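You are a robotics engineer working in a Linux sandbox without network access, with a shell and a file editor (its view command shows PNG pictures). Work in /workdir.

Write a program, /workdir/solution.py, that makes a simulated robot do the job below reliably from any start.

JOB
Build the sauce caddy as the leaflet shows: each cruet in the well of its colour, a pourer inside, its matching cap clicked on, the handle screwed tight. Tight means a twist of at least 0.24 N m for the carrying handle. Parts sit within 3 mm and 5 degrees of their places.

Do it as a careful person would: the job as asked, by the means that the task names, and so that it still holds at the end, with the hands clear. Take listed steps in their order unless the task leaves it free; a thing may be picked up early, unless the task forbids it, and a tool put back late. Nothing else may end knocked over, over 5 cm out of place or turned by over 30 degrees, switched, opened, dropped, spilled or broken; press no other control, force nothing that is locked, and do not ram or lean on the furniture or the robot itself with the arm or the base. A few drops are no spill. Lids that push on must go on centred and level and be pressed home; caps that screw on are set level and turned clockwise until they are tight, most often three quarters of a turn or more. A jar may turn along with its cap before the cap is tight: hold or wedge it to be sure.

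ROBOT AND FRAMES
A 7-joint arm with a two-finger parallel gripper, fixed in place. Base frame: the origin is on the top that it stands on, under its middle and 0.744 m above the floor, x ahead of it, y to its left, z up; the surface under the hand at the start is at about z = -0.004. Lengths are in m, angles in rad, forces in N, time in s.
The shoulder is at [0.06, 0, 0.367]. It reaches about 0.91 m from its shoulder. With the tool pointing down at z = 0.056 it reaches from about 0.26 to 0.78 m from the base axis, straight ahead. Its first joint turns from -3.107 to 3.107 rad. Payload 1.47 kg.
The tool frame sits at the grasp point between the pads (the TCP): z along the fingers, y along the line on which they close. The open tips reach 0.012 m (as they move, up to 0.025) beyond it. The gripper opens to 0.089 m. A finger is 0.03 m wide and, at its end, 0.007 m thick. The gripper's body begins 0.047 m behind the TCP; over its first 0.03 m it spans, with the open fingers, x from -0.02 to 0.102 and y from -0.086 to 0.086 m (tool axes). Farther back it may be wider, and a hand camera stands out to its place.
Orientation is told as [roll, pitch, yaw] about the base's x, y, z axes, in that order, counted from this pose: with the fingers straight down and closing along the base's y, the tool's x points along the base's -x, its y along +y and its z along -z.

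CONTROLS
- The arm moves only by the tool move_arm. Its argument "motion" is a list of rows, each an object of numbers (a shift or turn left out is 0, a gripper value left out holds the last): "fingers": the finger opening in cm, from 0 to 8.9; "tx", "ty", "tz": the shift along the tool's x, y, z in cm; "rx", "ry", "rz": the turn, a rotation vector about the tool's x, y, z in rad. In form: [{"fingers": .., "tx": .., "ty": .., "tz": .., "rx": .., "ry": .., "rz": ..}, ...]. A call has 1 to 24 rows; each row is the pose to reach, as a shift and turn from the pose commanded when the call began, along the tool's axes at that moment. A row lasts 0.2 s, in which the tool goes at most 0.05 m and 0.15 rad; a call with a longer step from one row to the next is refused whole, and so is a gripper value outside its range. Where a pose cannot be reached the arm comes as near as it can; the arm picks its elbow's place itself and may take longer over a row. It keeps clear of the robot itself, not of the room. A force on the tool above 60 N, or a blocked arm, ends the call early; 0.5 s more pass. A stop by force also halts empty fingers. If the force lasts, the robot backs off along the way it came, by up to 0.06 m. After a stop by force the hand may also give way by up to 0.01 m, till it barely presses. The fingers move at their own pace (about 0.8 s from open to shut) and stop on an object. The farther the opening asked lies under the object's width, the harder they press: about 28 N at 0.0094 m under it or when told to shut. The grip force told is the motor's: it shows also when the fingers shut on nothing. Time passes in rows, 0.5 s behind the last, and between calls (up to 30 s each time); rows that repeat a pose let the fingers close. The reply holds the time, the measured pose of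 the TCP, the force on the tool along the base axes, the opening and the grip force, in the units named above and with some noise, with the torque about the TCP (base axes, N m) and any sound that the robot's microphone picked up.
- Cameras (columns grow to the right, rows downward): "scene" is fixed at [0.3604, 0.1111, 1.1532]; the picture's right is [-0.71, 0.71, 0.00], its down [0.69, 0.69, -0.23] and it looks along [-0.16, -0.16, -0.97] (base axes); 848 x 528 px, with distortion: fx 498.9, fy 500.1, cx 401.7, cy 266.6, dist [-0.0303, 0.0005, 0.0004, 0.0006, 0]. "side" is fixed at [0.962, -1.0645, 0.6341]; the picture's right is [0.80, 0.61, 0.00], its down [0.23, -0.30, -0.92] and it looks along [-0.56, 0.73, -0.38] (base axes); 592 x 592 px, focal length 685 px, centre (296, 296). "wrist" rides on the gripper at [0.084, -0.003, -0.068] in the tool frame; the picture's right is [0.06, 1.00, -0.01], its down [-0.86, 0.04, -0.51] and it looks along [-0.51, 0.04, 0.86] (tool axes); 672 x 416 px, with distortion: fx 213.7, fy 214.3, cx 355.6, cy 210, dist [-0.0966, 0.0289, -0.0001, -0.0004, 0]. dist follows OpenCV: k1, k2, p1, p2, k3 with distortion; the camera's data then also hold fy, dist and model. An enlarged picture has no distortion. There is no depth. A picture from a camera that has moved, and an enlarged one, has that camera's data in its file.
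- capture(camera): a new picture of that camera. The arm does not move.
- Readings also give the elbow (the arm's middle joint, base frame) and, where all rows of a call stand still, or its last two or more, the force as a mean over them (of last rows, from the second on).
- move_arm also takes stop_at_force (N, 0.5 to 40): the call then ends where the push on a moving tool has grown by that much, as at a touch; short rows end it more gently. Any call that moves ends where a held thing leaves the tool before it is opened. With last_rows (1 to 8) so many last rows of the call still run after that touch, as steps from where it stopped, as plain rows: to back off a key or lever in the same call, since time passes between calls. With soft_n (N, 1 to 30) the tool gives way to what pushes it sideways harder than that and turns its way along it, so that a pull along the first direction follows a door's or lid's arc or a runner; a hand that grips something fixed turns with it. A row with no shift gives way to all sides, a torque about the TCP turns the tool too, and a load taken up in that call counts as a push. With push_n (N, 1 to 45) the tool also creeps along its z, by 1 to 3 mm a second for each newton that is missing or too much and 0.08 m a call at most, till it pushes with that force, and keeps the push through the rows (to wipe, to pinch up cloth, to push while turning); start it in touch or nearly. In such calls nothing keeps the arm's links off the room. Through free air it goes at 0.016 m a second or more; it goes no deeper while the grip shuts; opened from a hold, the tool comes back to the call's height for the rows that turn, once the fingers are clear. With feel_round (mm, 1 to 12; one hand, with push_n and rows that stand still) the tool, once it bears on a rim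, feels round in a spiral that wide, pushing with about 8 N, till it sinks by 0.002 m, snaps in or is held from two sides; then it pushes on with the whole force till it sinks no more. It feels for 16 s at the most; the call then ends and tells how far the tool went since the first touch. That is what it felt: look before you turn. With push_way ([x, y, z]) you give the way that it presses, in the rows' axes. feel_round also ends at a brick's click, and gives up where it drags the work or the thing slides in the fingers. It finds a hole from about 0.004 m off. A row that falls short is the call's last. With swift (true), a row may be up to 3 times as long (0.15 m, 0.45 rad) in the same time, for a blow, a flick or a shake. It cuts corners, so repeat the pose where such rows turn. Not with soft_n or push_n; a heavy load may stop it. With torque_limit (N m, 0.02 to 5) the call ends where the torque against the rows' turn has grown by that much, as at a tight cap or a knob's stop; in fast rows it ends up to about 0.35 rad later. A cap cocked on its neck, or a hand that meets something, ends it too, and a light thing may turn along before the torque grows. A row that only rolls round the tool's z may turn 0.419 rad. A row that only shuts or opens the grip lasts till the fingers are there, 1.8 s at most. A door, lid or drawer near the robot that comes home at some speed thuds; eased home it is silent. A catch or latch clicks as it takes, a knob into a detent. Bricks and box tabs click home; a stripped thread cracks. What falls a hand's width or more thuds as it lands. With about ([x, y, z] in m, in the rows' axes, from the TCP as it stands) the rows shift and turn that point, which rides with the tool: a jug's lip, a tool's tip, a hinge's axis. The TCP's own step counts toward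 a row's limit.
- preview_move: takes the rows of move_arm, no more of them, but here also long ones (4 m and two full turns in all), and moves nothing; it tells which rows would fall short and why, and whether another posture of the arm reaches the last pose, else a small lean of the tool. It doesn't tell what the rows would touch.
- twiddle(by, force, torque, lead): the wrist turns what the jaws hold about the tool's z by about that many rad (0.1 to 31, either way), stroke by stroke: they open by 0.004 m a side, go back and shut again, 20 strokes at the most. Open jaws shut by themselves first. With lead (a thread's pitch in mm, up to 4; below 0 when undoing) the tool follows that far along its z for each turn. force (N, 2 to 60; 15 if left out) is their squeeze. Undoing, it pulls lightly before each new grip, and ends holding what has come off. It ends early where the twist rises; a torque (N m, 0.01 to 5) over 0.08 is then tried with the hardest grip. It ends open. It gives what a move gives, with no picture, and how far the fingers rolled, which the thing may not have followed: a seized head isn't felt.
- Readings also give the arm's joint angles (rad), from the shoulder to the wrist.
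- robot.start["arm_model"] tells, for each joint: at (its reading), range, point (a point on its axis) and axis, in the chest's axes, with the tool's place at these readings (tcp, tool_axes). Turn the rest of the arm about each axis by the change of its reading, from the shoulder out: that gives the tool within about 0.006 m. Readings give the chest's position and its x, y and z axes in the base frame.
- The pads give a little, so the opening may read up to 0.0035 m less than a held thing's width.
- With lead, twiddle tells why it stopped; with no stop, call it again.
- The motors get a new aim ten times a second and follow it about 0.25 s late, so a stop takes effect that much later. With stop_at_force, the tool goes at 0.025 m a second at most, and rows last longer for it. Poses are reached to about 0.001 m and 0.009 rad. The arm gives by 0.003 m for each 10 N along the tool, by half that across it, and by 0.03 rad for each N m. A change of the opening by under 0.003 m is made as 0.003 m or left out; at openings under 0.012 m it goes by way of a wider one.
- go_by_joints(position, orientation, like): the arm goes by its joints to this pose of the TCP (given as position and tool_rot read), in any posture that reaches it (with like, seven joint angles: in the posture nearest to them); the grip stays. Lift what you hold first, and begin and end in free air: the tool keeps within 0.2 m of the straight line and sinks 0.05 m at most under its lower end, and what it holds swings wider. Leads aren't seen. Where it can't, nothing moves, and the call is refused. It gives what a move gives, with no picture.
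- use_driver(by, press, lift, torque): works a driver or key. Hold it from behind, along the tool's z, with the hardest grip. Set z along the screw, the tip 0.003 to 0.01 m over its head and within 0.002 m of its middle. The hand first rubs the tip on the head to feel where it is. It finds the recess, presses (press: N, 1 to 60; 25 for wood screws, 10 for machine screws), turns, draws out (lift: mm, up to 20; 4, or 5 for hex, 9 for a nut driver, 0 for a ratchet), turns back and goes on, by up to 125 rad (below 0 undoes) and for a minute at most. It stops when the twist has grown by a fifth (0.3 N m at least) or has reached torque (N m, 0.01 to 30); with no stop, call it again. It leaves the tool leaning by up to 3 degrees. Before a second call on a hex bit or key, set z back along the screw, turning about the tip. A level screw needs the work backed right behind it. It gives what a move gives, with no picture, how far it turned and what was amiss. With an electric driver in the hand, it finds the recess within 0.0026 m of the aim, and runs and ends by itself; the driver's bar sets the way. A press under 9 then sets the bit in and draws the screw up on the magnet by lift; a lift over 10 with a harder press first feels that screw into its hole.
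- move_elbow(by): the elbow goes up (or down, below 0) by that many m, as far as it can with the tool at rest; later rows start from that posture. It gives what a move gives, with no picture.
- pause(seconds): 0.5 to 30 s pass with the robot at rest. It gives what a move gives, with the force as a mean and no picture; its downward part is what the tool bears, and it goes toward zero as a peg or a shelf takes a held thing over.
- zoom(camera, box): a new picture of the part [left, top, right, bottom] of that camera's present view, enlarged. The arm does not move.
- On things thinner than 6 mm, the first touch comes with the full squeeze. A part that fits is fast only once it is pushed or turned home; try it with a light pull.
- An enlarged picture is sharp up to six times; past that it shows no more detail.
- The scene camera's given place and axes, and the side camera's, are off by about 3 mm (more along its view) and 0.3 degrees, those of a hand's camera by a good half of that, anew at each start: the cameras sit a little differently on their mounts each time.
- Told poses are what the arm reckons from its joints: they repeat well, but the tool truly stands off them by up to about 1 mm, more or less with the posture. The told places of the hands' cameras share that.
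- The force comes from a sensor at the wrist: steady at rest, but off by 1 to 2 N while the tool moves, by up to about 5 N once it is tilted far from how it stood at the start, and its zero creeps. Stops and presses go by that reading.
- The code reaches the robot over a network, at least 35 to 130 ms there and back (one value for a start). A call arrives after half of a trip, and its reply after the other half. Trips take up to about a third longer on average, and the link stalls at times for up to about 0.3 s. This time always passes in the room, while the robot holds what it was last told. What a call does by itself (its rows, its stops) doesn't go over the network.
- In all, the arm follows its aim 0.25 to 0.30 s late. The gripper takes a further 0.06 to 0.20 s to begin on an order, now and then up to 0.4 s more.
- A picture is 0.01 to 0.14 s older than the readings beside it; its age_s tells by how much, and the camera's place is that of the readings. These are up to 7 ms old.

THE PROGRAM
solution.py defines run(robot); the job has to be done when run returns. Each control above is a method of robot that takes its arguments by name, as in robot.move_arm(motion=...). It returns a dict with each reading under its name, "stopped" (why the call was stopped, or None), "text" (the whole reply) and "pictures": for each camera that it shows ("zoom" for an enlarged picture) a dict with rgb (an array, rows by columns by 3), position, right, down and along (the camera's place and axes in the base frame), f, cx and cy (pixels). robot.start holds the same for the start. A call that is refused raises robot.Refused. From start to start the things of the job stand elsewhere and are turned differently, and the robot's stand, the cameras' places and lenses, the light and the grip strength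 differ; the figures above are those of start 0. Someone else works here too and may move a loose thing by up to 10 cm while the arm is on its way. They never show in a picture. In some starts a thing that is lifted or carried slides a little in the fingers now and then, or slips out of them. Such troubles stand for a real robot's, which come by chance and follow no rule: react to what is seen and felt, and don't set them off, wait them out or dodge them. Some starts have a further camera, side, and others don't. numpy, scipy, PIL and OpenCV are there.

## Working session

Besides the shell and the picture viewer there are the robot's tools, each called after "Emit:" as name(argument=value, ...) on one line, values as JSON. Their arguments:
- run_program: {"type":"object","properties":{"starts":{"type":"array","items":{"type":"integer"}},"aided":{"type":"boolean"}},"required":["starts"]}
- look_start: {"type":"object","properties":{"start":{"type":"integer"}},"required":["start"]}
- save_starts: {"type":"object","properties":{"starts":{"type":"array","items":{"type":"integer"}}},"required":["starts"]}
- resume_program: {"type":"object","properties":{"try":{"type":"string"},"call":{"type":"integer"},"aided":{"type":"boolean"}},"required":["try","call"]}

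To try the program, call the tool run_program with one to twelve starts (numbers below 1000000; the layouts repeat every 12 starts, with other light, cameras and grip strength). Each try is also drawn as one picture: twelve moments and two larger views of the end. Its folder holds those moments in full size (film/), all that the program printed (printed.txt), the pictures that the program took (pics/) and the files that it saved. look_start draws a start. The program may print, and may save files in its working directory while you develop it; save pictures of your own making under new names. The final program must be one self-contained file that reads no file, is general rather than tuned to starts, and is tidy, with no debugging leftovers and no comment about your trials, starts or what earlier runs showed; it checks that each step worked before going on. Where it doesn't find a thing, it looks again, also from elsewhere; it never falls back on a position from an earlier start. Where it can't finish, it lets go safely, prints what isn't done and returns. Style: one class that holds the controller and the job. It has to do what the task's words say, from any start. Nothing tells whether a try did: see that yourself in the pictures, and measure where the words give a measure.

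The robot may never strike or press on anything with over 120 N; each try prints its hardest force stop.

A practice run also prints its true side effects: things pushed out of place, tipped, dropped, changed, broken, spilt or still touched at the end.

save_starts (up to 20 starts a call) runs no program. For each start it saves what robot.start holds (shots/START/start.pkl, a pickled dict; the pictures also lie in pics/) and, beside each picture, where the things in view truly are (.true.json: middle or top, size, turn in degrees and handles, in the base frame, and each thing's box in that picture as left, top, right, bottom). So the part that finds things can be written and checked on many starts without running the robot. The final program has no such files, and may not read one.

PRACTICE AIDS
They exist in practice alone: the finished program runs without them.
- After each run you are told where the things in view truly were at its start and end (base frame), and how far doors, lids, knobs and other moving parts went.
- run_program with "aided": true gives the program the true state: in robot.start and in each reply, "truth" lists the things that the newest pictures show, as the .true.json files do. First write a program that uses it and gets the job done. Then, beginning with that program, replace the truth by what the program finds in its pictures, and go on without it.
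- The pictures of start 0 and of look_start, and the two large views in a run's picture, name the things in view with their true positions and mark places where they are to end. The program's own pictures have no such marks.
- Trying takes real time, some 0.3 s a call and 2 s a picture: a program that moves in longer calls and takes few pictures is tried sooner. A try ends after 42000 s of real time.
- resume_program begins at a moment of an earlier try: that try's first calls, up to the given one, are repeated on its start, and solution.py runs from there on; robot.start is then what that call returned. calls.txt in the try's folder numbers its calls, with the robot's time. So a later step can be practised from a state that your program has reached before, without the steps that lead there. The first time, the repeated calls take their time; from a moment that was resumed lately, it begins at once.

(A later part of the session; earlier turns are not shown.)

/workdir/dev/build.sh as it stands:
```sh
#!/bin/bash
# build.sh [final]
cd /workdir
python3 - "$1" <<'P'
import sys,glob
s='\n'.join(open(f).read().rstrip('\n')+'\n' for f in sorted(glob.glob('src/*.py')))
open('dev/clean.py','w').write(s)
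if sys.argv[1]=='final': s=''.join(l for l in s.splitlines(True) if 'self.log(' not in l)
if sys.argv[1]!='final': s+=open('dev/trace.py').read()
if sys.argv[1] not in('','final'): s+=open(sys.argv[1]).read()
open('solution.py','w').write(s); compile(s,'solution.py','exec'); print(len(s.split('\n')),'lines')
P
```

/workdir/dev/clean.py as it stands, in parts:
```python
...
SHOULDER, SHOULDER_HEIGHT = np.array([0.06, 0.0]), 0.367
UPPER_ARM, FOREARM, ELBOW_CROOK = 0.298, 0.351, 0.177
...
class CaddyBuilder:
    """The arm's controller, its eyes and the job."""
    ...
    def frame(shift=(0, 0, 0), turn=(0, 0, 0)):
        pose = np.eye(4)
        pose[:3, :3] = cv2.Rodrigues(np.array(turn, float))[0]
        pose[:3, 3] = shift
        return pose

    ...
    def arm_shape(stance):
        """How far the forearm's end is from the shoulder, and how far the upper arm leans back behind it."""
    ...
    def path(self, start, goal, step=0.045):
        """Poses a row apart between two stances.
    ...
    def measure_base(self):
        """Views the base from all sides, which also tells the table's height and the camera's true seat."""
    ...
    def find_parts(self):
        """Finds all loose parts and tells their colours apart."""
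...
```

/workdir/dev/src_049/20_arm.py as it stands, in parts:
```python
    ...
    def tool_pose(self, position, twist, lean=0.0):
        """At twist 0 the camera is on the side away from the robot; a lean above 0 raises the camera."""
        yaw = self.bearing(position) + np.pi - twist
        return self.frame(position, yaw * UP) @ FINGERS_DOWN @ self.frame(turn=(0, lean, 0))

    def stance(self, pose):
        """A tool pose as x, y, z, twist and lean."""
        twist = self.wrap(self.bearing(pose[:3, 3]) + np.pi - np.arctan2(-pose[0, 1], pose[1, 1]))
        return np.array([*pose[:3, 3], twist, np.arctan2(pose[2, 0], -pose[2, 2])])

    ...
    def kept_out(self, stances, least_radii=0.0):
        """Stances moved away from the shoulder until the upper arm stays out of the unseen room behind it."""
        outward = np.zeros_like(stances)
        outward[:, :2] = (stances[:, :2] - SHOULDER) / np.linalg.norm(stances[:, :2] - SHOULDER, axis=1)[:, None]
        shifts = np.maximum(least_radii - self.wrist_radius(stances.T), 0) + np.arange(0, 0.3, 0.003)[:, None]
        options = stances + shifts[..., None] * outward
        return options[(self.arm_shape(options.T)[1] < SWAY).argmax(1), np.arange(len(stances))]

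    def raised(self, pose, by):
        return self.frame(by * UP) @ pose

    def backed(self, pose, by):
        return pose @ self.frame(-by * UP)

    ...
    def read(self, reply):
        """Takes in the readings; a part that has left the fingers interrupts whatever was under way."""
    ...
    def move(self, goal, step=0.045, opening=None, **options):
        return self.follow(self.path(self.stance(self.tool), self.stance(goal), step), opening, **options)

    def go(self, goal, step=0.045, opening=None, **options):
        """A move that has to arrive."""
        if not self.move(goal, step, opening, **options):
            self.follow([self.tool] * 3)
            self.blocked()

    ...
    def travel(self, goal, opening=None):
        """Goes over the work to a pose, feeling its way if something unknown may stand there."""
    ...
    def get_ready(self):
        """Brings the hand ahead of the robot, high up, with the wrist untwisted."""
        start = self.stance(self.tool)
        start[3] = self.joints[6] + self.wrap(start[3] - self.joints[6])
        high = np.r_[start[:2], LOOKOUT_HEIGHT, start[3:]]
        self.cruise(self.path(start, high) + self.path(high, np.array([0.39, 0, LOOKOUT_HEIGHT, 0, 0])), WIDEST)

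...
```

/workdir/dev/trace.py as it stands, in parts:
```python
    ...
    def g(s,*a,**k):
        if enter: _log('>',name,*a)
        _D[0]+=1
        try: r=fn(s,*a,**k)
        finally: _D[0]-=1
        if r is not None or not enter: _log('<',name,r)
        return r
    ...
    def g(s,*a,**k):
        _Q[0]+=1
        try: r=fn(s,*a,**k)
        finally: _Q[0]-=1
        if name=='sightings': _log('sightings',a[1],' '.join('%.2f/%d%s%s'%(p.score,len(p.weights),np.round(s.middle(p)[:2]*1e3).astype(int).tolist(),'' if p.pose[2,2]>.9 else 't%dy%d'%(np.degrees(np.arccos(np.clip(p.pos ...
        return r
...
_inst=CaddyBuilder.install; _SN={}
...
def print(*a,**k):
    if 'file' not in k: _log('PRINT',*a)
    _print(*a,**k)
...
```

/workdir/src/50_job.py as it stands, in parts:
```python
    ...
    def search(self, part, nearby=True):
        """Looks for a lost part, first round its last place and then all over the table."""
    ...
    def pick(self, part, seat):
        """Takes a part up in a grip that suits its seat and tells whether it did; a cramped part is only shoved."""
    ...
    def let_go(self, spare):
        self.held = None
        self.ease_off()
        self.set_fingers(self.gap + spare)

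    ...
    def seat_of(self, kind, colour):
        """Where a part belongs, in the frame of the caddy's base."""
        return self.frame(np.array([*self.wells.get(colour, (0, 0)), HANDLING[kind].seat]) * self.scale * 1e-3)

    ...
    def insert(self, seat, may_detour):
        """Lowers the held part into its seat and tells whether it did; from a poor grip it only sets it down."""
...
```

```bash
cd /workdir && cp dev/final_049.py solution.py; f=runs/051_start812343/log.txt; tail -48 $f | sed -E 's/^ *//' | cut -c1-250; sed -n 200,352p src/20_arm.py
```

```text
890.7 #570    preview (row 2: the arm is stretched; short by 0.018 m and 0.017 rad; another posture of the arm reaches the last pose)
890.7 #571    preview (row 3: the arm is stretched; short by 0.001 m and 0.175 rad; another posture of the arm reaches the last pose)
890.7 #572    preview (row 3: the arm is stretched; short by 0.012 m and 0.017 rad; another posture of the arm reaches the last pose)
890.7 #573    preview (row 3: the arm is stretched; short by 0.022 m and 0.087 rad; another posture of the arm reaches the last pose)
890.7 #574    preview (row 2: the arm is stretched; short by 0.001 m and 0.07 rad; another posture of the arm reaches the last pose)
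890.7 #575    preview (row 2: the arm is stretched; short by 0.001 m and 0.14 rad; another posture of the arm reaches the last pose)
890.7 #576    preview (row 3: the arm is stretched; short by 0.001 m and 0.105 rad; another posture of the arm reaches the last pose)
890.7 #577    preview (row 2: the arm is stretched; short by 0.0 m and 0.07 rad; another posture of the arm reaches the last pose)
890.7 #578    preview (row 3: the arm is stretched; short by 0.002 m and 0.157 rad; another posture of the arm reaches the last pose)
890.7 #579    preview (row 3: the arm is stretched; short by 0.012 m and 0.017 rad; another posture of the arm reaches the last pose)
890.7 #580    preview (row 3: the arm is stretched; short by 0.012 m and 0.017 rad; another posture of the arm reaches the last pose)
890.7 #580    POSE None cost 0.8251 None
890.7 #580 > give_up
890.7 #580  > back_off
890.7 #581   . m4  P[0.175, -0.744, 0.162, -2.695, -0.199] g24.0 F [-1.4, 0.0, 0.1] Mz 0.03 q -1.4 1.1 0.1 0.8 -0.2 1.0 -2.6 ;  
904.7 #581  > set_down
904.7 #582   preview (row 2: the arm is stretched; short by 0.012 m and 0.017 rad; another posture of the arm reaches the last pose)
904.7 #583   preview (row 2: the arm is stretched; short by 0.0 m and 0.07 rad; another posture of the arm reaches the last pose)
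904.7 #584   preview (row 2: the arm is stretched; short by 0.012 m and 0.017 rad; another posture of the arm reaches the last pose)
904.7 #585   preview (row 2: the arm is stretched; short by 0.012 m and 0.017 rad; another posture of the arm reaches the last pose)
904.7 #586   preview (row 2: the arm is stretched; short by 0.009 m and 0.017 rad; another posture of the arm reaches the last pose)
904.7 #587   preview (row 2: the arm is stretched; short by 0.023 m and 0.087 rad; another posture of the arm reaches the last pose)
904.7 #588   preview (row 2: the arm is stretched; short by 0.023 m and 0.087 rad; another posture of the arm reaches the last pose)
904.7 #589   preview (row 2: the arm is stretched; short by 0.012 m and 0.017 rad; another posture of the arm reaches the last pose)
904.7 #590   preview (row 2: the arm is stretched; short by 0.0 m and 0.07 rad; another posture of the arm reaches the last pose)
904.7 #591   preview (row 2: the arm is stretched; short by 0.012 m and 0.017 rad; another posture of the arm reaches the last pose)
904.7 #592   preview (row 2: the arm is stretched; short by 0.0 m and 0.14 rad; another posture of the arm reaches the last pose)
904.7 #593   preview (row 2: the arm is stretched; short by 0.012 m and 0.017 rad; another posture of the arm reaches the last pose)
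904.7 #594   preview (row 2: the arm is stretched; short by 0.008 m and 0.017 rad; another posture of the arm reaches the last pose)
904.7 #595   preview (row 2: the arm is stretched; short by 0.008 m and 0.017 rad; another posture of the arm reaches the last pose)
904.7 #596   preview (row 2: the arm is stretched; short by 0.017 m and 0.087 rad; another posture of the arm reaches the last pose)
904.7 #597   preview (row 2: the arm is stretched; short by 0.023 m and 0.105 rad; another posture of the arm reaches the last pose)
904.7 #598   preview (row 2: the arm is stretched; short by 0.012 m and 0.017 rad; another posture of the arm reaches the last pose)
904.7 #599   preview (row 2: the arm is stretched; short by 0.012 m and 0.017 rad; another posture of the arm reaches the last pose)
904.7 #600   preview (row 2: the arm is stretched; short by 0.001 m and 0.07 rad; another posture of the arm reaches the last pose)
904.7 #601   preview (row 2: the arm is stretched; short by 0.0 m and 0.14 rad; another posture of the arm reaches the last pose)
904.7 #602   preview (row 2: the arm is stretched; short by 0.008 m and 0.017 rad; another posture of the arm reaches the last pose)
904.7 #603   preview (row 2: the arm is stretched; short by 0.001 m and 0.07 rad; another posture of the arm reaches the last pose)
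904.7 #604   preview (row 2: the arm is stretched; short by 0.008 m and 0.017 rad; another posture of the arm reaches the last pose)
904.7 #605   preview (row 2: the arm is stretched; short by 0.012 m and 0.017 rad; another posture of the arm reaches the last pose)
904.7 #606   preview (row 2: the arm is stretched; short by 0.012 m and 0.017 rad; another posture of the arm reaches the last pose)
904.7 #606   POSE None cost 0.8251 None
904.7 #607  . m14 {'stop_at_force': 4} P[0.174, -0.745, 0.036, -2.694, -0.204] g24.0 F [-1.1, -0.2, 0.9] Mz 0.03 q -1.4 1.4 0.1 0.7 -0.2 0.9 -2.6 ; STOP stopped in row 14: the force
918.2 #608  . m1  P[0.174, -0.745, 0.036, -2.696, -0.196] g44.0 F [-1.3, -0.1, 0.7] Mz 0.03 q -1.4 1.4 0.1 0.6 -0.2 0.9 -2.6 ;  
919.4 #608 PRINT Stopped: there is no room to set the pourer down. Not done: white pourer, green cap, red cap, yellow cap, black cap, white cap
919.4 #608 > back_off
919.4 #609  . m4  P[0.174, -0.744, 0.106, -2.696, -0.196] g44.0 F [-1.1, 0.1, 0.2] Mz 0.02 q -1.4 1.2 0.1 0.8 -0.2 0.9 -2.6 ;  
921.0 #609 END real 1161 cpu 179 MB 505

    def get_ready(self):
        """Brings the hand ahead of the robot, high up, with the wrist untwisted."""
        start = self.stance(self.tool)
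        start[3] = self.joints[6] + self.wrap(start[3] - self.joints[6])
        high = np.r_[start[:2], LOOKOUT_HEIGHT, start[3:]]
        self.cruise(self.path(start, high) + self.path(high, np.array([0.39, 0, LOOKOUT_HEIGHT, 0, 0])), WIDEST)

    def change_posture(self, like):
        """Takes the posture nearest to some joint angles, with the tool where it is."""
        try:
            self.read(self.robot.go_by_joints(position=list(self.reply["position"]),
                                              orientation=list(self.reply["tool_rot"]), like=list(map(float, like))))
        except self.robot.Refused:
            pass

    def keep_posture(self):
        """Swings the elbow, which wanders sideways as the hand moves, back over the line to the wrist."""
        swing = np.inf
        while 0.28 < abs(self.joints[2]) < abs(swing) - 0.1:
            swing = self.joints[2]
            self.change_posture(self.joints + np.clip(swing, -0.45, 0.45) * np.array([1, 0, -1, 0, 0, 0, 0]))

    def unflip(self):
        """Turns the wrist back, high over a roomy place, if it has flipped over."""
        if abs(self.joints[4]) > np.pi / 2 and self.joints[5] < -0.2:
            start = self.stance(self.tool)
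            high, place = np.r_[start[:2], max(start[2], 0.25), start[3:]], self.roomy_place(start)
            if self.cruise(self.path(start, high) + self.path(high, np.r_[place, LOOKOUT_HEIGHT, start[3], 0])):
                self.change_posture([self.bearing(place), -0.4, 0, 2.4, 0, 1.2, start[3]])

    # ------------------------------------------------------------------ room for the hand

    @staticmethod
    def tip_reach(gap):
        """How far the fingertips, which swing on links, reach beyond the tool's origin."""
        return np.sqrt(0.055 ** 2 - (gap / 2 - 0.0085) ** 2) - 0.03

    def finger_boxes(self, gap):
        """The fingers with their links, and the palm, as boxes (low and high corner in the tool's frame)."""
        tip = self.tip_reach(gap)
        finger = np.array([[(-0.015, gap / 2, tip - far), (0.015, gap / 2 + thick, tip - near)]
                           for near, far, thick in FINGER])
        return np.sort(np.r_[finger, finger * [1, -1, 1], [[(-0.02, -0.045, -0.085), (0.03, 0.045, -0.047)]]], axis=1)

    def hand_boxes(self, gap):
        """The fingers, followed by the bulky boxes: the outer links, the camera, the gripper's body and the wrist."""
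        bulge = 0.054 + 0.36 * gap
        return np.r_[self.finger_boxes(gap),
                     [[(-0.018, -bulge, -0.085), (0.018, bulge, self.tip_reach(gap) - 0.066)],
                      [(0.02, -0.032, -0.11), (0.112, 0.032, -0.044)],
                      [(-0.055, -0.05, -0.17), (0.07, 0.05, -0.072)],
                      [(-0.055, -0.055, -0.3), (0.055, 0.055, -0.17)]]]

    @staticmethod
    def corners(boxes):
        return (boxes[:, :1] + CORNERS * (boxes[:, 1:] - boxes[:, :1])).reshape(-1, 3)

    def surface(self, part):
        """Points spread over a part's outside."""
        points = []
        for solid in SHAPES[part.kind]:
            wall, (x, y) = np.array(solid["wall"]), solid.get("at", (0, 0))
            between = np.arange(wall[0, 1] + 8, wall[-1, 1], 10)
            for radius, height in [*wall, *zip(np.interp(between, wall[:, 1], wall[:, 0]), between)]:
                angle = np.linspace(0, 2 * np.pi, 6 + int(radius / 2), endpoint=False)
                points.append(np.column_stack([x + radius * np.cos(angle), y + radius * np.sin(angle),
                                               np.full_like(angle, height)]))
        return self.apply(part.pose, np.vstack(points) * self.scale * 1e-3)

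    def obstacles(self, but=None):
        return np.vstack([self.leaflet] + [self.surface(part) for part in self.parts if part is not but])

    @staticmethod
    def clearance(poses, boxes, points):
        """For each tool pose, how far the boxes stay from the points (below 0: how deep they cut in)."""
        middles, halves = boxes.mean(1), (boxes[:, 1] - boxes[:, 0]) / 2
        low, high = boxes.min((0, 1)) - 0.04, boxes.max((0, 1)) + 0.04
        least = []
        for pose in poses:
            local = (points - pose[:3, 3]) @ pose[:3, :3]
            outside = abs(local[((local > low) & (local < high)).all(1), None] - middles) - halves
            distances = np.linalg.norm(np.maximum(outside, 0), axis=2) + np.minimum(outside.max(2), 0)
            least.append(distances.min(initial=0.04))
        return np.array(least)

    def beyond_work_area(self, points):
        return (points[..., :2] @ self.work_area[:, :2].T + self.work_area[:, 2]).max(-1)

    def seen_free(self, points):
        """Which of a (rows, columns, 3) array of points have bare table behind them in some overview."""
        return np.any([self.in_sight(view, points) & (self.sample(view.bare, self.project(view, points)) > 0.5)
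                       for view in self.overviews], axis=0)

    def roomy_place(self, near):
        return self.roomy_places[np.linalg.norm(self.roomy_places - near[:2], axis=1).argmin()]

    def doubt(self, poses, boxes):
        """For each tool pose, how far the hand goes where walls or foreign things might stand."""
        corners = self.corners(boxes) @ np.swapaxes(poses[:, :3, :3], 1, 2) + poses[:, None, :3, 3]
        heights, bulky = corners[..., 2] - self.table, np.arange(8 * len(boxes)) >= 8 * len(boxes) - 32
        beyond = self.beyond_work_area(corners)
        unknown = (beyond > 0) | (np.linalg.norm(corners[..., :2] - SHOULDER, axis=2) < 0.2)
        unseen = ~self.seen_free(corners) & np.where(bulky, heights < 0.2, unknown & (heights < 0.03))
        weights = 0.25 + 3 * unknown * np.maximum(1 - heights / 0.08, 0)
        return ((weights * unseen).sum(1) + 40 * np.maximum(beyond[:, bulky].max(1) - 0.05, 0)
                + np.where((heights < np.where(bulky, 0.008, 0.001)).any(1), np.inf, 0))

    def strain(self, poses):
        """For each tool pose, how much the arm has to fold up, stretch or twist."""
        stances = np.array([self.stance(pose) for pose in poses]).T
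        twist, lean = stances[3:]
        reach = self.arm_shape(stances)[0]
        outward = np.sin(lean) * np.cos(twist) - self.wrist_radius(stances)
        folded, stretched, twisted = np.maximum(0.2 - reach, 0), np.maximum(reach - 0.6, 0), abs(twist) - 2.4
        return (60 * folded + 100 * np.maximum(folded - 0.03, 0) + 60 * stretched + 15 * np.maximum(outward, 0)
                + 4 * abs(lean) + 0.05 * abs(twist) + np.where(twisted > 0.5, np.inf, 2 * np.maximum(twisted, 0)))

    def awkwardness(self, poses, opening, part, back):
        """What speaks against each tool pose at a part; back(pose, by) gives the way out of it."""
        poses, boxes, points = np.array(poses), self.hand_boxes(opening), self.obstacles(part)
        cost = self.doubt(poses, boxes) + self.strain(poses)
        for pose in self.tried:
            cost += self.likeness(poses, pose)
        sway = self.arm_shape(np.array([self.stance(back(pose, 0.04)) for pose in poses]).T)[1]
        cost += np.where(sway > SWAY, np.inf, 60 * np.maximum(sway - SWAY + 0.05, 0))
        possible = np.isfinite(cost)
        room = np.min([self.clearance([back(pose, by) for pose in poses[possible]], boxes, points)
                       for by in (0, 0.03, 0.06, 0.1)], axis=0)
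        cost[possible] += np.select([room < -0.003, room < 0.001], [np.inf, GRAZING * (2 - room / 0.001)],
                                    5 * np.maximum(1 - room / 0.02, 0) ** 2)
        return cost

    @staticmethod
    def likeness(poses, pose):
        return np.exp(-(((poses - pose) * [1, 1, 1, 20]) ** 2).sum((1, 2)) / 0.3)

    def best_pose(self, poses, cost, back, hover):
        """The index of the cheapest tool pose that the arm can reach, coming from hover (m) away."""
        self.unflip()
        poses, cost = np.array(poses), np.array(cost)
        for _ in range(25):
            best = cost.argmin()
            if not np.isfinite(cost[best]):
                break
            over = back(poses[best], hover)
            way = sum(self.route(over), []) + self.path(self.stance(over), self.stance(poses[best]), 0.02)
            if self.reachable(way):
                self.tried.append(poses[best])
                return best
            cost += 1.5 * self.likeness(poses, poses[best])
            cost[best] = np.inf
        return None
```

```bash
cd /workdir && for r in 812360 812343 812346 604804; do grep -B3 -A3 "< tighten" runs/051_start$r/log.txt | sed -E 's/ q [^;]*;/ ;/; s/^ *//' | cut -c1-130; echo; done
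```

```text
591.9 #371    . m1  P[0.259, -0.31, 0.124, 1.502, -0.009] g30.8 F [-0.2, 1.4, 10.7] Mz 0.10 ;  
592.7 #372    . m1  P[0.259, -0.309, 0.124, 1.522, -0.008] g30.8 F [-2.1, 0.5, 9.0] Mz 0.19 ;  
593.5 #373    . m1  P[0.259, -0.31, 0.124, 1.543, -0.007] g30.8 F [-1.4, 1.6, 9.2] Mz 0.19 ;  
594.3 #373   < tighten True
594.3 #374   . m1  P[0.259, -0.309, 0.124, 1.547, -0.007] g30.8 F [-1.2, -2.5, -0.4] Mz 0.26 ;  
595.1 #375   . m1  P[0.26, -0.309, 0.124, 1.559, -0.007] g50.4 F [0.2, -0.3, -0.5] Mz -0.01 ;  
596.3 #376   . m3  P[0.26, -0.308, 0.173, 1.561, -0.007] g50.4 F [0.0, -0.2, -0.7] Mz 0.00 ;  

648.3 #382    . m1  P[0.279, -0.289, 0.156, 0.561, -0.003] g35.2 F [-2.2, 0.8, 10.7] Mz 0.35 ;  
649.1 #383    . m1  P[0.279, -0.289, 0.156, 0.585, -0.007] g34.8 F [-2.6, 0.5, 10.0] Mz 0.42 ;  
649.9 #384    . m1  P[0.279, -0.289, 0.156, 0.608, -0.007] g34.8 F [-2.1, -0.4, 7.7] Mz 0.46 ;  
650.7 #384   < tighten True
650.7 #385   . m1  P[0.279, -0.289, 0.156, 0.612, -0.007] g34.8 F [-1.4, -2.6, -0.1] Mz 0.37 ;  
651.6 #386   . m1  P[0.279, -0.288, 0.156, 0.622, -0.007] g54.7 F [-1.0, 0.4, 0.2] Mz 0.01 ;  
652.8 #387   . m3  P[0.279, -0.287, 0.206, 0.623, -0.007] g54.7 F [-1.0, 0.2, -0.3] Mz 0.00 ;  

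648.1 #389    . m1  P[0.306, -0.252, 0.144, -0.932, 0.001] g34.6 F [-1.5, 2.7, 9.3] Mz 0.31 ;  
648.9 #390    . m1  P[0.306, -0.252, 0.144, -0.909, 0.002] g34.6 F [-2.1, 2.1, 9.5] Mz 0.37 ;  
649.6 #391    . m1  P[0.306, -0.252, 0.144, -0.887, 0.002] g34.6 F [-1.5, 2.6, 9.7] Mz 0.49 ;  
650.4 #391   < tighten True
650.4 #392   . m1  P[0.306, -0.252, 0.144, -0.881, 0.002] g34.6 F [-0.3, -0.3, 0.6] Mz 0.41 ;  
651.2 #393   . m1  P[0.306, -0.252, 0.144, -0.864, 0.002] g54.0 F [0.9, 0.4, -0.1] Mz 0.00 ;  
652.2 #394   . m3  P[0.305, -0.251, 0.194, -0.864, 0.002] g54.0 F [0.6, 0.4, -0.2] Mz -0.02 ;  

662.3 #395    . m1  P[0.303, -0.293, 0.146, 0.556, 0.003] g34.1 F [-3.9, 0.4, 9.4] Mz 0.29 ;  
663.2 #396    . m1  P[0.302, -0.293, 0.146, 0.588, 0.007] g34.1 F [-4.0, 0.4, 9.2] Mz 0.37 ;  
664.0 #397    . m1  P[0.302, -0.293, 0.145, 0.607, 0.004] g34.1 F [-4.1, 0.8, 9.5] Mz 0.40 ;  
664.9 #397   < tighten True
664.9 #398   . m1  P[0.302, -0.293, 0.145, 0.61, 0.004] g34.1 F [-0.3, -3.3, 0.1] Mz 0.29 ;  
665.7 #399   . m1  P[0.303, -0.292, 0.145, 0.621, 0.003] g54.0 F [1.1, -0.3, 0.0] Mz 0.03 ;  
666.9 #400   . m3  P[0.302, -0.292, 0.196, 0.619, 0.005] g54.0 F [0.9, -0.4, 0.0] Mz 0.01 ;  
```

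```bash
cd /workdir && sed -n 1,41p src/20_arm.py; f=runs/051_start812343/log.txt; n=$(grep -n "pourer is not where" $f | head -1 | cut -d: -f1); sed -n "$n,\$p" $f | grep -v " fit view" | sed -E 's/^ *//' | cut -c1-200 | sed -n 18,66p; grep -n "kept_out" src/*.py
```

```text
    @staticmethod
    def bearing(position):
        return np.arctan2(position[1] - SHOULDER[1], position[0] - SHOULDER[0])

    def tool_pose(self, position, twist, lean=0.0):
        """At twist 0 the camera is on the side away from the robot; a lean above 0 raises the camera."""
        yaw = self.bearing(position) + np.pi - twist
        return self.frame(position, yaw * UP) @ FINGERS_DOWN @ self.frame(turn=(0, lean, 0))

    def stance(self, pose):
        """A tool pose as x, y, z, twist and lean."""
        twist = self.wrap(self.bearing(pose[:3, 3]) + np.pi - np.arctan2(-pose[0, 1], pose[1, 1]))
        return np.array([*pose[:3, 3], twist, np.arctan2(pose[2, 0], -pose[2, 2])])

    @staticmethod
    def wrist_radius(stance):
        """About how far the wrist is from the shoulder, as seen from above."""
        x, y, _, twist, lean = stance
        return np.hypot(x - SHOULDER[0], y - SHOULDER[1]) - 0.25 * np.sin(lean) * np.cos(twist)

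    @staticmethod
    def arm_shape(stance):
        """How far the forearm's end is from the shoulder, and how far the upper arm leans back behind it."""
        x, y, z, twist, lean = stance
        axis = np.array([np.sin(lean) * np.cos(twist), np.sin(lean) * np.sin(twist), -np.cos(lean)])
        wrist = np.array([np.hypot(x - SHOULDER[0], y - SHOULDER[1]), 0 * z, z - SHOULDER_HEIGHT]) - 0.247 * axis
        to_elbow = np.array([-wrist[0], -wrist[1], UPPER_ARM - wrist[2]])
        offset = to_elbow - axis * (to_elbow * axis).sum(0)
        end = wrist + 0.076 * offset / np.linalg.norm(offset, axis=0)
        reach = np.linalg.norm(end, axis=0)
        spread = np.arccos(np.clip((UPPER_ARM ** 2 + reach ** 2 - FOREARM ** 2) / (2 * UPPER_ARM * reach), -1, 1))
        return reach, -UPPER_ARM * np.cos(np.minimum(np.arcsin(end[2] / reach) + spread + ELBOW_CROOK, np.pi))

    def kept_out(self, stances, least_radii=0.0):
        """Stances moved away from the shoulder until the upper arm stays out of the unseen room behind it."""
        outward = np.zeros_like(stances)
        outward[:, :2] = (stances[:, :2] - SHOULDER) / np.linalg.norm(stances[:, :2] - SHOULDER, axis=1)[:, None]
        shifts = np.maximum(least_radii - self.wrist_radius(stances.T), 0) + np.arange(0, 0.3, 0.003)[:, None]
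        options = stances + shifts[..., None] * outward
        return options[(self.arm_shape(options.T)[1] < SWAY).argmax(1), np.arange(len(stances))]

851.9 #519    POSE P[0.138, -0.703, 0.206, -0.486, 0.3] cost 5.5121 5.5121
851.9 #520    . m14  P[0.138, -0.703, 0.206, -0.483, 0.295] g88.7 F [-1.1, 0.4, 0.2] Mz 0.03 q -1.8 0.8 0.5 1.4 -0.3 0.8 -0.4 ;  
855.8 #521    . go_by_joints  P[0.138, -0.703, 0.207, -0.483, 0.3] g88.7 F [-1.0, 0.4, 0.1] Mz 0.02 q -1.7 0.8 0.2 1.4 0.0 0.7 -0.5 ;  
856.9 #523    POSE P[0.197, -0.699, 0.206, -2.504, -0.3] cost 4.1491 4.1491
856.9 #524    . m11  P[0.166, -0.701, 0.205, -1.439, -0.003] g88.7 F [-0.7, 0.4, 0.1] Mz -0.01 q -1.5 1.1 0.2 0.7 -0.2 1.3 -1.4 ;  
860.5 #525    . m12  P[0.197, -0.698, 0.206, -2.504, -0.297] g88.7 F [-1.5, -0.2, 0.6] Mz 0.05 q -1.6 0.8 0.3 1.3 -0.6 0.9 -2.2 ;  
863.5 #526    . go_by_joints  P[0.197, -0.698, 0.206, -2.503, -0.295] g88.7 F [-1.2, -0.2, 0.0] Mz 0.04 q -1.4 0.8 0.1 1.3 -0.3 0.8 -2.3 ;  
864.6 #527    sightings pourer 0.85/902[172, -752] 0.38/921[171, -754]t128y-111 0.34/1051[171, -752]t128y139 0.34/1200[170, -757]t68y65 0.33/1001[172, -751]t128y110
864.6 #527   < inspect True
864.6 #527  > pick pourer/None@[171.9, -752.3, -0.6] P[0.062, 0.0, 0.09, -3.142, 3.142]
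864.6 #528   POSE P[0.172, -0.752, 0.034, -2.7, -0.2] cost 9.2365 9.2365
864.6 #529   . m3  P[0.177, -0.732, 0.132, -2.692, -0.201] g42.8 F [-1.5, 0.0, 0.3] Mz 0.04 q -1.5 1.1 0.2 1.0 -0.3 0.9 -2.5 ;  
881.0 #530   confirm view133 pourer 0.84 shown 1.00 d [0.2, 0.2, -0.1] yaw 0.000
881.0 #531   . m4 {'stop_at_force': 6} P[0.174, -0.746, 0.07, -2.69, -0.201] g42.8 F [-1.2, -0.3, 0.6] Mz 0.02 q -1.5 1.3 0.2 0.7 -0.3 0.9 -2.5 ;  
884.5 #532   confirm view134 pourer 0.77 shown 1.00 d [0.0, -0.4, -0.5] yaw 0.000
884.5 #533   . m4 {'stop_at_force': 6} P[0.172, -0.752, 0.035, -2.7, -0.202] g42.8 F [-1.8, 0.5, 3.0] Mz 0.03 q -1.4 1.5 0.1 0.4 -0.2 1.0 -2.6 ;  
886.8 #534   . m1  P[0.172, -0.752, 0.036, -2.699, -0.204] g24.0 F [-1.6, 0.7, 4.6] Mz 0.03 q -1.4 1.5 0.1 0.4 -0.2 1.0 -2.6 ;  
888.0 #535   . m3  P[0.172, -0.752, 0.053, -2.701, -0.199] g24.0 F [-1.3, -0.2, 0.5] Mz 0.03 q -1.4 1.4 0.1 0.6 -0.2 1.0 -2.6 ;  
889.3 #536   . m3  P[0.175, -0.745, 0.092, -2.695, -0.201] g24.0 F [-1.4, -0.3, 0.0] Mz 0.04 q -1.4 1.3 0.1 0.8 -0.2 0.9 -2.6 ;  
890.7 #537   GRIP view135 pourer 0.7375 [0.4843, -0.0866, 0.0997] -0.0004
890.7 #537  < pick True
890.7 #537  > insert P[0.062, 0.0, 0.09, -3.142, 3.142] True
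890.7 #538   preview (row 3: the arm is stretched; short by 0.008 m and 0.017 rad; another posture of the arm reaches the last pose)
890.7 #539   preview (row 4: the arm is stretched; short by 0.001 m and 0.14 rad; another posture of the arm reaches the last pose)
890.7 #540   preview (row 3: the arm is stretched; short by 0.008 m and 0.017 rad; another posture of the arm reaches the last pose)
890.7 #541   preview (row 3: the arm is stretched; short by 0.004 m and 0.017 rad; another posture of the arm reaches the last pose)
890.7 #542   preview (row 3: the arm is stretched; short by 0.008 m and 0.017 rad; another posture of the arm reaches the last pose)
890.7 #543   preview (row 4: the arm is stretched; short by 0.001 m and 0.14 rad; another posture of the arm reaches the last pose)
890.7 #544   preview (row 3: the arm is stretched; short by 0.005 m and 0.017 rad; another posture of the arm reaches the last pose)
890.7 #545   preview (row 3: the arm is stretched; short by 0.008 m and 0.017 rad; another posture of the arm reaches the last pose)
890.7 #546   preview (row 2: the arm is stretched; short by 0.012 m and 0.017 rad; another posture of the arm reaches the last pose)
890.7 #547   preview (row 3: the arm is stretched; short by 0.008 m and 0.017 rad; another posture of the arm reaches the last pose)
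890.7 #548   preview (row 3: the arm is stretched; short by 0.004 m and 0.017 rad; another posture of the arm reaches the last pose)
890.7 #549   preview (row 3: the arm is stretched; short by 0.001 m and 0.087 rad; another posture of the arm reaches the last pose)
890.7 #550   preview (row 3: the arm is stretched; short by 0.004 m and 0.017 rad; another posture of the arm reaches the last pose)
890.7 #551   preview (row 2: the arm is stretched; short by 0.012 m and 0.017 rad; another posture of the arm reaches the last pose)
890.7 #552   preview (row 3: the arm is stretched; short by 0.008 m and 0.017 rad; another posture of the arm reaches the last pose)
890.7 #553   preview (row 3: the arm is stretched; short by 0.008 m and 0.017 rad; another posture of the arm reaches the last pose)
890.7 #554   preview (row 4: the arm is stretched; short by 0.001 m and 0.14 rad; another posture of the arm reaches the last pose)
890.7 #555   preview (row 3: the arm is stretched; short by 0.001 m and 0.087 rad; another posture of the arm reaches the last pose)
890.7 #555   POSE None cost 2.167 None
890.7 #555   > set_down P[0.062, 0.0, 0.09, -3.142, 3.142]
890.7 #556    preview (row 3: the arm is stretched; short by 0.012 m and 0.017 rad; another posture of the arm reaches the last pose)
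890.7 #557    preview (row 2: the arm is stretched; short by 0.0 m and 0.07 rad; another posture of the arm reaches the last pose)
890.7 #558    preview (row 3: the arm is stretched; short by 0.012 m and 0.017 rad; another posture of the arm reaches the last pose)
890.7 #559    preview (row 3: the arm is stretched; short by 0.012 m and 0.035 rad; another posture of the arm reaches the last pose)
890.7 #560    preview (row 3: the arm is stretched; short by 0.002 m and 0.105 rad; another posture of the arm reaches the last pose)
890.7 #561    preview (row 3: the arm is stretched; short by 0.001 m and 0.105 rad; another posture of the arm reaches the last pose)
890.7 #562    preview (row 3: the arm is stretched; short by 0.001 m and 0.175 rad; another posture of the arm reaches the last pose)
src/20_arm.py:34:    def kept_out(self, stances, least_radii=0.0):
src/20_arm.py:96:        stances = np.vstack([start, self.kept_out(stances, np.minimum(radii, 0.21 + 0.36 * stances[:, 2])),
src/20_arm.py:97:                             self.kept_out(goal[None])])
src/20_arm.py:151:            stops[1:1] = self.kept_out(np.array([[*place, max(start[2], goal[2]), stop[3], 0] for stop in stops]))
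src/20_arm.py:164:            begin, end = self.kept_out(np.array([[x, y, max(height, z), *turn] for x, y, z, *turn in (start, goal)]))
```

```bash
cd /workdir && cat > /tmp/rc.py <<'P'
import sys,re,glob; sys.path.insert(0,'/workdir/dev')
from v import *
R=[]
for f in glob.glob('/workdir/runs/0[2-5]*/log.txt'):
    for l in open(f):
        m=re.search(r'P\[([^\]]*)\] g.* q ([-0-9. ]*) ;',l)
        if m:
            q=np.array(m[2].split(),float)
            if len(q)==7 and q[3]<1.25: R.append((q[3],CaddyBuilder.arm_shape(np.array(m[1].split(','),float))[0],abs(q[2])))
R=np.array(R)
for q in np.unique(R[:,0]):
    r=R[R[:,0]==q,1]; print(q,len(r),np.percentile(r,[0,50,100]))
for z in (.092,.13,.16,.2):
    print(z,[round(float(CaddyBuilder.arm_shape(np.array([.175,-.745,z,-2.695,l]))[0]),4) for l in (-.2,-.1,0)])
P
python3 /tmp/rc.py; grep -h "arm is stretched" runs/0[3-5]*/log.txt | wc -l; grep -c "arm is stretched" runs/0[2-5]*/log.txt | grep -v ":0" | sed 's/runs\///; s/\/log.txt//' | tr '\n' ' '; ls dev
```

```text
0.4 6 [0.648 0.649 0.649]
0.6 2 [0.644 0.646 0.647]
0.7 4 [0.639 0.641 0.642]
0.8 3 [0.635 0.636 0.637]
1.0 52 [0.495 0.617 0.623]
1.1 70 [0.49  0.612 0.615]
1.2 6 [0.48  0.592 0.594]
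0.092 [0.6368, 0.657, 0.6784]
0.13 [0.6352, 0.656, 0.6779]
0.16 [0.6355, 0.6568, 0.679]
0.2 [0.6381, 0.6599, 0.6825]
80
020_start133:2 023_start157:2 023_start162:2 024_start169:2 025_start174:2 026_start181:2 026_start186:4 027_start7206:2 029_start31405:2 029_start7201:2 029_start7206:2 030_start31405:2 030_start31410:2 046_start604801:2 046_start733338:4 051_start812343:68 051_start812346:2 build.sh
clean.py
clicks.py
common.py
det.py
dims.py
ed.py
ends.py
ex2.py
ex_base.py
final_031.py
final_041.py
final_049.py
flip.py
kin.py
lg.sh
measure.py
mont.py
ov.sh
resume.py
slides.py
slips.py
solution_025.py
solution_026.py
solution_030.py
src_029
src_031
src_039
src_041
src_049
st.sh
strokes.py
sway.py
sweep.py
t_base.py
t_click.py
t_drop.py
t_grip.py
t_head.py
t_insp.py
t_leaf.py
t_order.py
t_plan.py
t_prop.py
t_putback.py
t_review.py
t_shove.py
t_slide.py
t_to_handle.py
t_touch.py
tight.py
tplot.py
trace.py
up.sh
v.py
```

```bash
cd /workdir && python3 - <<'P'
p='src/20_arm.py'; s=open(p).read()
a='''    def raised(self, pose, by):
'''
b='''    def drawn_in(self, stance):
        """A stance moved toward the shoulder until the arm is long enough to stand the hand straight there."""
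        options = stance - np.outer(np.arange(0, 0.3, 0.005), [*(stance[:2] - SHOULDER), 0, 0, 0])
        reach = self.arm_shape((options * [1, 1, 1, 1, 0]).T)[0]
        return options[(reach < UPPER_ARM + FOREARM - 0.012).argmax()]

'''
assert s.count(a)==1; s=s.replace(a,b+a)
a='''            begin, end = self.kept_out(np.array([[x, y, max(height, z), *turn] for x, y, z, *turn in (start, goal)]))
'''
b='''            begin, end = self.kept_out(np.array([self.drawn_in(np.r_[x, y, max(height, z), turn])
                                                 for x, y, z, *turn in (start, goal)]))
'''
assert s.count(a)==1; s=s.replace(a,b)
open(p,'w').write(s)
P
cat > dev/t_far.py <<'P'

def _run(robot):
    b=CaddyBuilder(robot); b.get_ready(); b.measure_base(); b.find_parts()
    _inst(b,'cruet','green')
    p=max((p for p in b.parts if p.kind=='pourer'), key=lambda p: np.linalg.norm(p.pose[:2,3]-SHOULDER))
    seat=b.seat_of('pourer','green'); old=b.grips
    b.grips=lambda q:[[g for g in old(q)[4] if abs(b.stance(g)[3])>2.4]]
    rest=p.pose.copy(); b.pick(p,seat); del b.grips
    far=(0.07,0.085,0.1)[int(b.first_view.rgb.sum())%3]; print('far',far)
    out=np.array([0.023,-0.07]); out=out/np.linalg.norm(out)*far
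    pose=b.frame(np.r_[out,0]+(rest-p.pose)[:3,3])@b.tool
    b.go(b.raised(pose,0.03),0.02,stop_at_force=6); b.move(b.raised(pose,-0.004),0.002,stop_at_force=4); b.let_go(0.028); b.go(b.backed(b.tool,0.08))
    p.pose=rest
    b.travel(b.tool_pose([*b.base.pose[:2,3],0.25],0))
    for q in b.parts:
        if q.kind=='pourer' and q is not p: q.colour='x'
    _inst(b,'pourer','green'); print('far pourer done')
P
dev/build.sh dev/t_far.py
```

```text
1829 lines
```

Emit:
run_program(starts=[812343,812355,3,15])

```text
start 812343: the program ran to its end; ended at 317 s after 166 calls; force stops 0; side effects: none; picture: runs/052_start812343/film.png
truly, at the start (base frame, m): round caddy base middle [0.279, -0.288, 0.039], turned -84.0 degrees; steel sleeve middle [0.37, -0.455, 0.013], turned 180.0 degrees; five-ring guard middle [0.325, -0.575, 0.008], turned -18.0 degrees; white cruet middle [0.277, 0.015, 0.04], turned -112.0 degrees; pourer middle [0.097, -0.485, 0.015], turned -22.0 degrees; black cruet middle [0.223, -0.105, 0.04], turned -93.0 degrees; pourer middle [0.149, -0.682, 0.015], turned 55.0 degrees; yellow cruet middle [0.397, -0.189, 0.04], turned -25.0 degrees; pourer middle [0.144, -0.377, 0.015], turned -78.0 degrees; red cruet middle [0.153, -0.166, 0.04], turned 153.0 degrees; pourer middle [0.299, -0.069, 0.015], turned -109.0 degrees; green cruet middle [0.443, -0.07, 0.04], turned 15.0 degrees; pourer middle [0.116, -0.255, 0.015], turned 156.0 degrees; carrying handle middle [0.405, -0.358, 0.016], turned -114.0 degrees; white cruet cap middle [0.297, 0.123, 0.017], turned 179.0 degrees; black cruet cap middle [0.141, -0.564, 0.017], turned 141.0 degrees
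truly, at the end (base frame, m): round caddy base middle [0.279, -0.288, 0.039], turned -84.0 degrees; steel sleeve middle [0.37, -0.455, 0.013], turned 180.0 degrees; five-ring guard middle [0.325, -0.575, 0.008], turned -18.0 degrees; white cruet middle [0.277, 0.015, 0.04], turned -112.0 degrees; pourer middle [0.097, -0.485, 0.015], turned -22.0 degrees; black cruet middle [0.223, -0.105, 0.04], turned -93.0 degrees; pourer middle [0.305, -0.345, 0.105], turned -82.0 degrees; yellow cruet middle [0.397, -0.189, 0.04], turned -25.0 degrees; pourer middle [0.144, -0.377, 0.015], turned -78.0 degrees; red cruet middle [0.153, -0.166, 0.04], turned 153.0 degrees; pourer middle [0.299, -0.069, 0.015], turned -109.0 degrees; green cruet middle [0.305, -0.345, 0.059], turned 176.0 degrees; pourer middle [0.116, -0.255, 0.015], turned 156.0 degrees; carrying handle middle [0.405, -0.358, 0.016], turned -114.0 degrees; white cruet cap middle [0.297, 0.123, 0.017], turned 179.0 degrees; black cruet cap middle [0.141, -0.564, 0.017], turned 141.0 degrees
far 0.085
Trying again: the pourer is not where it was.
far pourer done

start 812355: the program ran to its end; ended at 314 s after 165 calls; force stops 0; side effects: none; picture: runs/052_start812355/film.png
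truly, at the start (base frame, m): round caddy base middle [0.279, -0.288, 0.039], turned -84.0 degrees; steel sleeve middle [0.37, -0.455, 0.013], turned 180.0 degrees; five-ring guard middle [0.325, -0.575, 0.008], turned -18.0 degrees; white cruet middle [0.277, 0.015, 0.04], turned -112.0 degrees; pourer middle [0.097, -0.485, 0.015], turned -22.0 degrees; black cruet middle [0.223, -0.105, 0.04], turned -93.0 degrees; pourer middle [0.149, -0.682, 0.015], turned 55.0 degrees; yellow cruet middle [0.397, -0.189, 0.04], turned -25.0 degrees; pourer middle [0.144, -0.377, 0.015], turned -78.0 degrees; red cruet middle [0.153, -0.166, 0.04], turned 153.0 degrees; pourer middle [0.299, -0.069, 0.015], turned -109.0 degrees; green cruet middle [0.443, -0.07, 0.04], turned 15.0 degrees; pourer middle [0.116, -0.255, 0.015], turned 156.0 degrees; carrying handle middle [0.405, -0.358, 0.016], turned -114.0 degrees; white cruet cap middle [0.297, 0.123, 0.017], turned 179.0 degrees; black cruet cap middle [0.141, -0.564, 0.017], turned 141.0 degrees
truly, at the end (base frame, m): round caddy base middle [0.279, -0.288, 0.039], turned -84.0 degrees; steel sleeve middle [0.37, -0.455, 0.013], turned 180.0 degrees; five-ring guard middle [0.325, -0.575, 0.008], turned -18.0 degrees; white cruet middle [0.277, 0.015, 0.04], turned -112.0 degrees; pourer middle [0.097, -0.485, 0.015], turned -22.0 degrees; black cruet middle [0.223, -0.105, 0.04], turned -93.0 degrees; pourer middle [0.305, -0.345, 0.105], turned -160.0 degrees; yellow cruet middle [0.397, -0.189, 0.04], turned -25.0 degrees; pourer middle [0.144, -0.377, 0.015], turned -78.0 degrees; red cruet middle [0.153, -0.166, 0.04], turned 153.0 degrees; pourer middle [0.299, -0.069, 0.015], turned -109.0 degrees; green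 cruet middle [0.305, -0.344, 0.059], turned -158.0 degrees; pourer middle [0.116, -0.255, 0.015], turned 156.0 degrees; carrying handle middle [0.405, -0.358, 0.016], turned -114.0 degrees; white cruet cap middle [0.297, 0.123, 0.017], turned 179.0 degrees; black cruet cap middle [0.141, -0.564, 0.017], turned 141.0 degrees
far 0.07
Trying again: the pourer is not where it was.
far pourer done

start 3: the program ran to its end; ended at 315 s after 164 calls; force stops 0; side effects: none; picture: runs/052_start3/film.png
truly, at the start (base frame, m): round caddy base middle [0.279, -0.288, 0.039], turned -84.0 degrees; steel sleeve middle [0.37, -0.455, 0.013], turned 180.0 degrees; five-ring guard middle [0.325, -0.575, 0.008], turned -18.0 degrees; white cruet middle [0.277, 0.015, 0.04], turned -112.0 degrees; pourer middle [0.097, -0.485, 0.015], turned -22.0 degrees; black cruet middle [0.223, -0.105, 0.04], turned -93.0 degrees; pourer middle [0.149, -0.682, 0.015], turned 55.0 degrees; yellow cruet middle [0.397, -0.189, 0.04], turned -25.0 degrees; pourer middle [0.144, -0.377, 0.015], turned -78.0 degrees; red cruet middle [0.153, -0.166, 0.04], turned 153.0 degrees; pourer middle [0.299, -0.069, 0.015], turned -109.0 degrees; green cruet middle [0.443, -0.07, 0.04], turned 15.0 degrees; pourer middle [0.116, -0.255, 0.015], turned 156.0 degrees; carrying handle middle [0.405, -0.358, 0.016], turned -114.0 degrees; white cruet cap middle [0.297, 0.123, 0.017], turned 179.0 degrees; black cruet cap middle [0.141, -0.564, 0.017], turned 141.0 degrees
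truly, at the end (base frame, m): round caddy base middle [0.279, -0.288, 0.039], turned -84.0 degrees; steel sleeve middle [0.37, -0.455, 0.013], turned 180.0 degrees; five-ring guard middle [0.325, -0.575, 0.008], turned -18.0 degrees; white cruet middle [0.277, 0.015, 0.04], turned -112.0 degrees; pourer middle [0.097, -0.485, 0.015], turned -22.0 degrees; black cruet middle [0.223, -0.105, 0.04], turned -93.0 degrees; pourer middle [0.304, -0.345, 0.105], turned -64.0 degrees; yellow cruet middle [0.397, -0.189, 0.04], turned -25.0 degrees; pourer middle [0.144, -0.377, 0.015], turned -78.0 degrees; red cruet middle [0.153, -0.166, 0.04], turned 153.0 degrees; pourer middle [0.299, -0.069, 0.015], turned -109.0 degrees; green cruet middle [0.304, -0.345, 0.059], turned -148.0 degrees; pourer middle [0.116, -0.255, 0.015], turned 156.0 degrees; carrying handle middle [0.405, -0.358, 0.016], turned -114.0 degrees; white cruet cap middle [0.297, 0.123, 0.017], turned 179.0 degrees; black cruet cap middle [0.141, -0.564, 0.017], turned 141.0 degrees
far 0.085
Trying again: the pourer is not where it was.
far pourer done

start 15: the program ran to its end; ended at 318 s after 163 calls; force stops 0; side effects: none; picture: runs/052_start15/film.png
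truly, at the start (base frame, m): round caddy base middle [0.279, -0.288, 0.039], turned -84.0 degrees; steel sleeve middle [0.37, -0.455, 0.013], turned 180.0 degrees; five-ring guard middle [0.325, -0.575, 0.008], turned -18.0 degrees; white cruet middle [0.277, 0.015, 0.04], turned -112.0 degrees; pourer middle [0.097, -0.485, 0.015], turned -22.0 degrees; black cruet middle [0.223, -0.105, 0.04], turned -93.0 degrees; pourer middle [0.149, -0.682, 0.015], turned 55.0 degrees; yellow cruet middle [0.397, -0.189, 0.04], turned -25.0 degrees; pourer middle [0.144, -0.377, 0.015], turned -78.0 degrees; red cruet middle [0.153, -0.166, 0.04], turned 153.0 degrees; pourer middle [0.299, -0.069, 0.015], turned -109.0 degrees; green cruet middle [0.443, -0.07, 0.04], turned 15.0 degrees; pourer middle [0.116, -0.255, 0.015], turned 156.0 degrees; carrying handle middle [0.405, -0.358, 0.016], turned -114.0 degrees; white cruet cap middle [0.297, 0.123, 0.017], turned 179.0 degrees; black cruet cap middle [0.141, -0.564, 0.017], turned 141.0 degrees
truly, at the end (base frame, m): round caddy base middle [0.279, -0.288, 0.039], turned -84.0 degrees; steel sleeve middle [0.37, -0.455, 0.013], turned 180.0 degrees; five-ring guard middle [0.325, -0.575, 0.008], turned -18.0 degrees; white cruet middle [0.277, 0.015, 0.04], turned -112.0 degrees; pourer middle [0.097, -0.485, 0.015], turned -22.0 degrees; black cruet middle [0.223, -0.105, 0.04], turned -93.0 degrees; pourer middle [0.306, -0.345, 0.105], turned 159.0 degrees; yellow cruet middle [0.397, -0.189, 0.04], turned -25.0 degrees; pourer middle [0.144, -0.377, 0.015], turned -78.0 degrees; red cruet middle [0.153, -0.166, 0.04], turned 153.0 degrees; pourer middle [0.299, -0.069, 0.015], turned -109.0 degrees; green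 cruet middle [0.305, -0.345, 0.059], turned -165.0 degrees; pourer middle [0.116, -0.255, 0.015], turned 156.0 degrees; carrying handle middle [0.405, -0.358, 0.016], turned -114.0 degrees; white cruet cap middle [0.297, 0.123, 0.017], turned 179.0 degrees; black cruet cap middle [0.141, -0.564, 0.017], turned 141.0 degrees
far 0.07
Trying again: the pourer is not where it was.
far pourer done
```

```bash
cd /workdir && dev/build.sh final && awk 'length>120' solution.py | wc -l; grep -c "self.log" solution.py; cp solution.py dev/final_053.py; rm -rf dev/src_053; cp -r src dev/src_053; diff dev/final_049.py solution.py
```

```text
1701 lines
0
0
167a168,173
>     def drawn_in(self, stance):
>         """A stance moved toward the shoulder until the arm is long enough to stand the hand straight there."""
>         options = stance - np.outer(np.arange(0, 0.3, 0.005), [*(stance[:2] - SHOULDER), 0, 0, 0])
>         reach = self.arm_shape((options * [1, 1, 1, 1, 0]).T)[0]
>         return options[(reach < UPPER_ARM + FOREARM - 0.012).argmax()]
> 
290c296,297
<             begin, end = self.kept_out(np.array([[x, y, max(height, z), *turn] for x, y, z, *turn in (start, goal)]))
---
>             begin, end = self.kept_out(np.array([self.drawn_in(np.r_[x, y, max(height, z), turn])
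>                                                  for x, y, z, *turn in (start, goal)]))
1573a1581
>             height = self.tool[2, 3]
1574a1583
>             self.sprung[2] += height - self.tool[2, 3]  # pads that slide down the head relieve the arm
```

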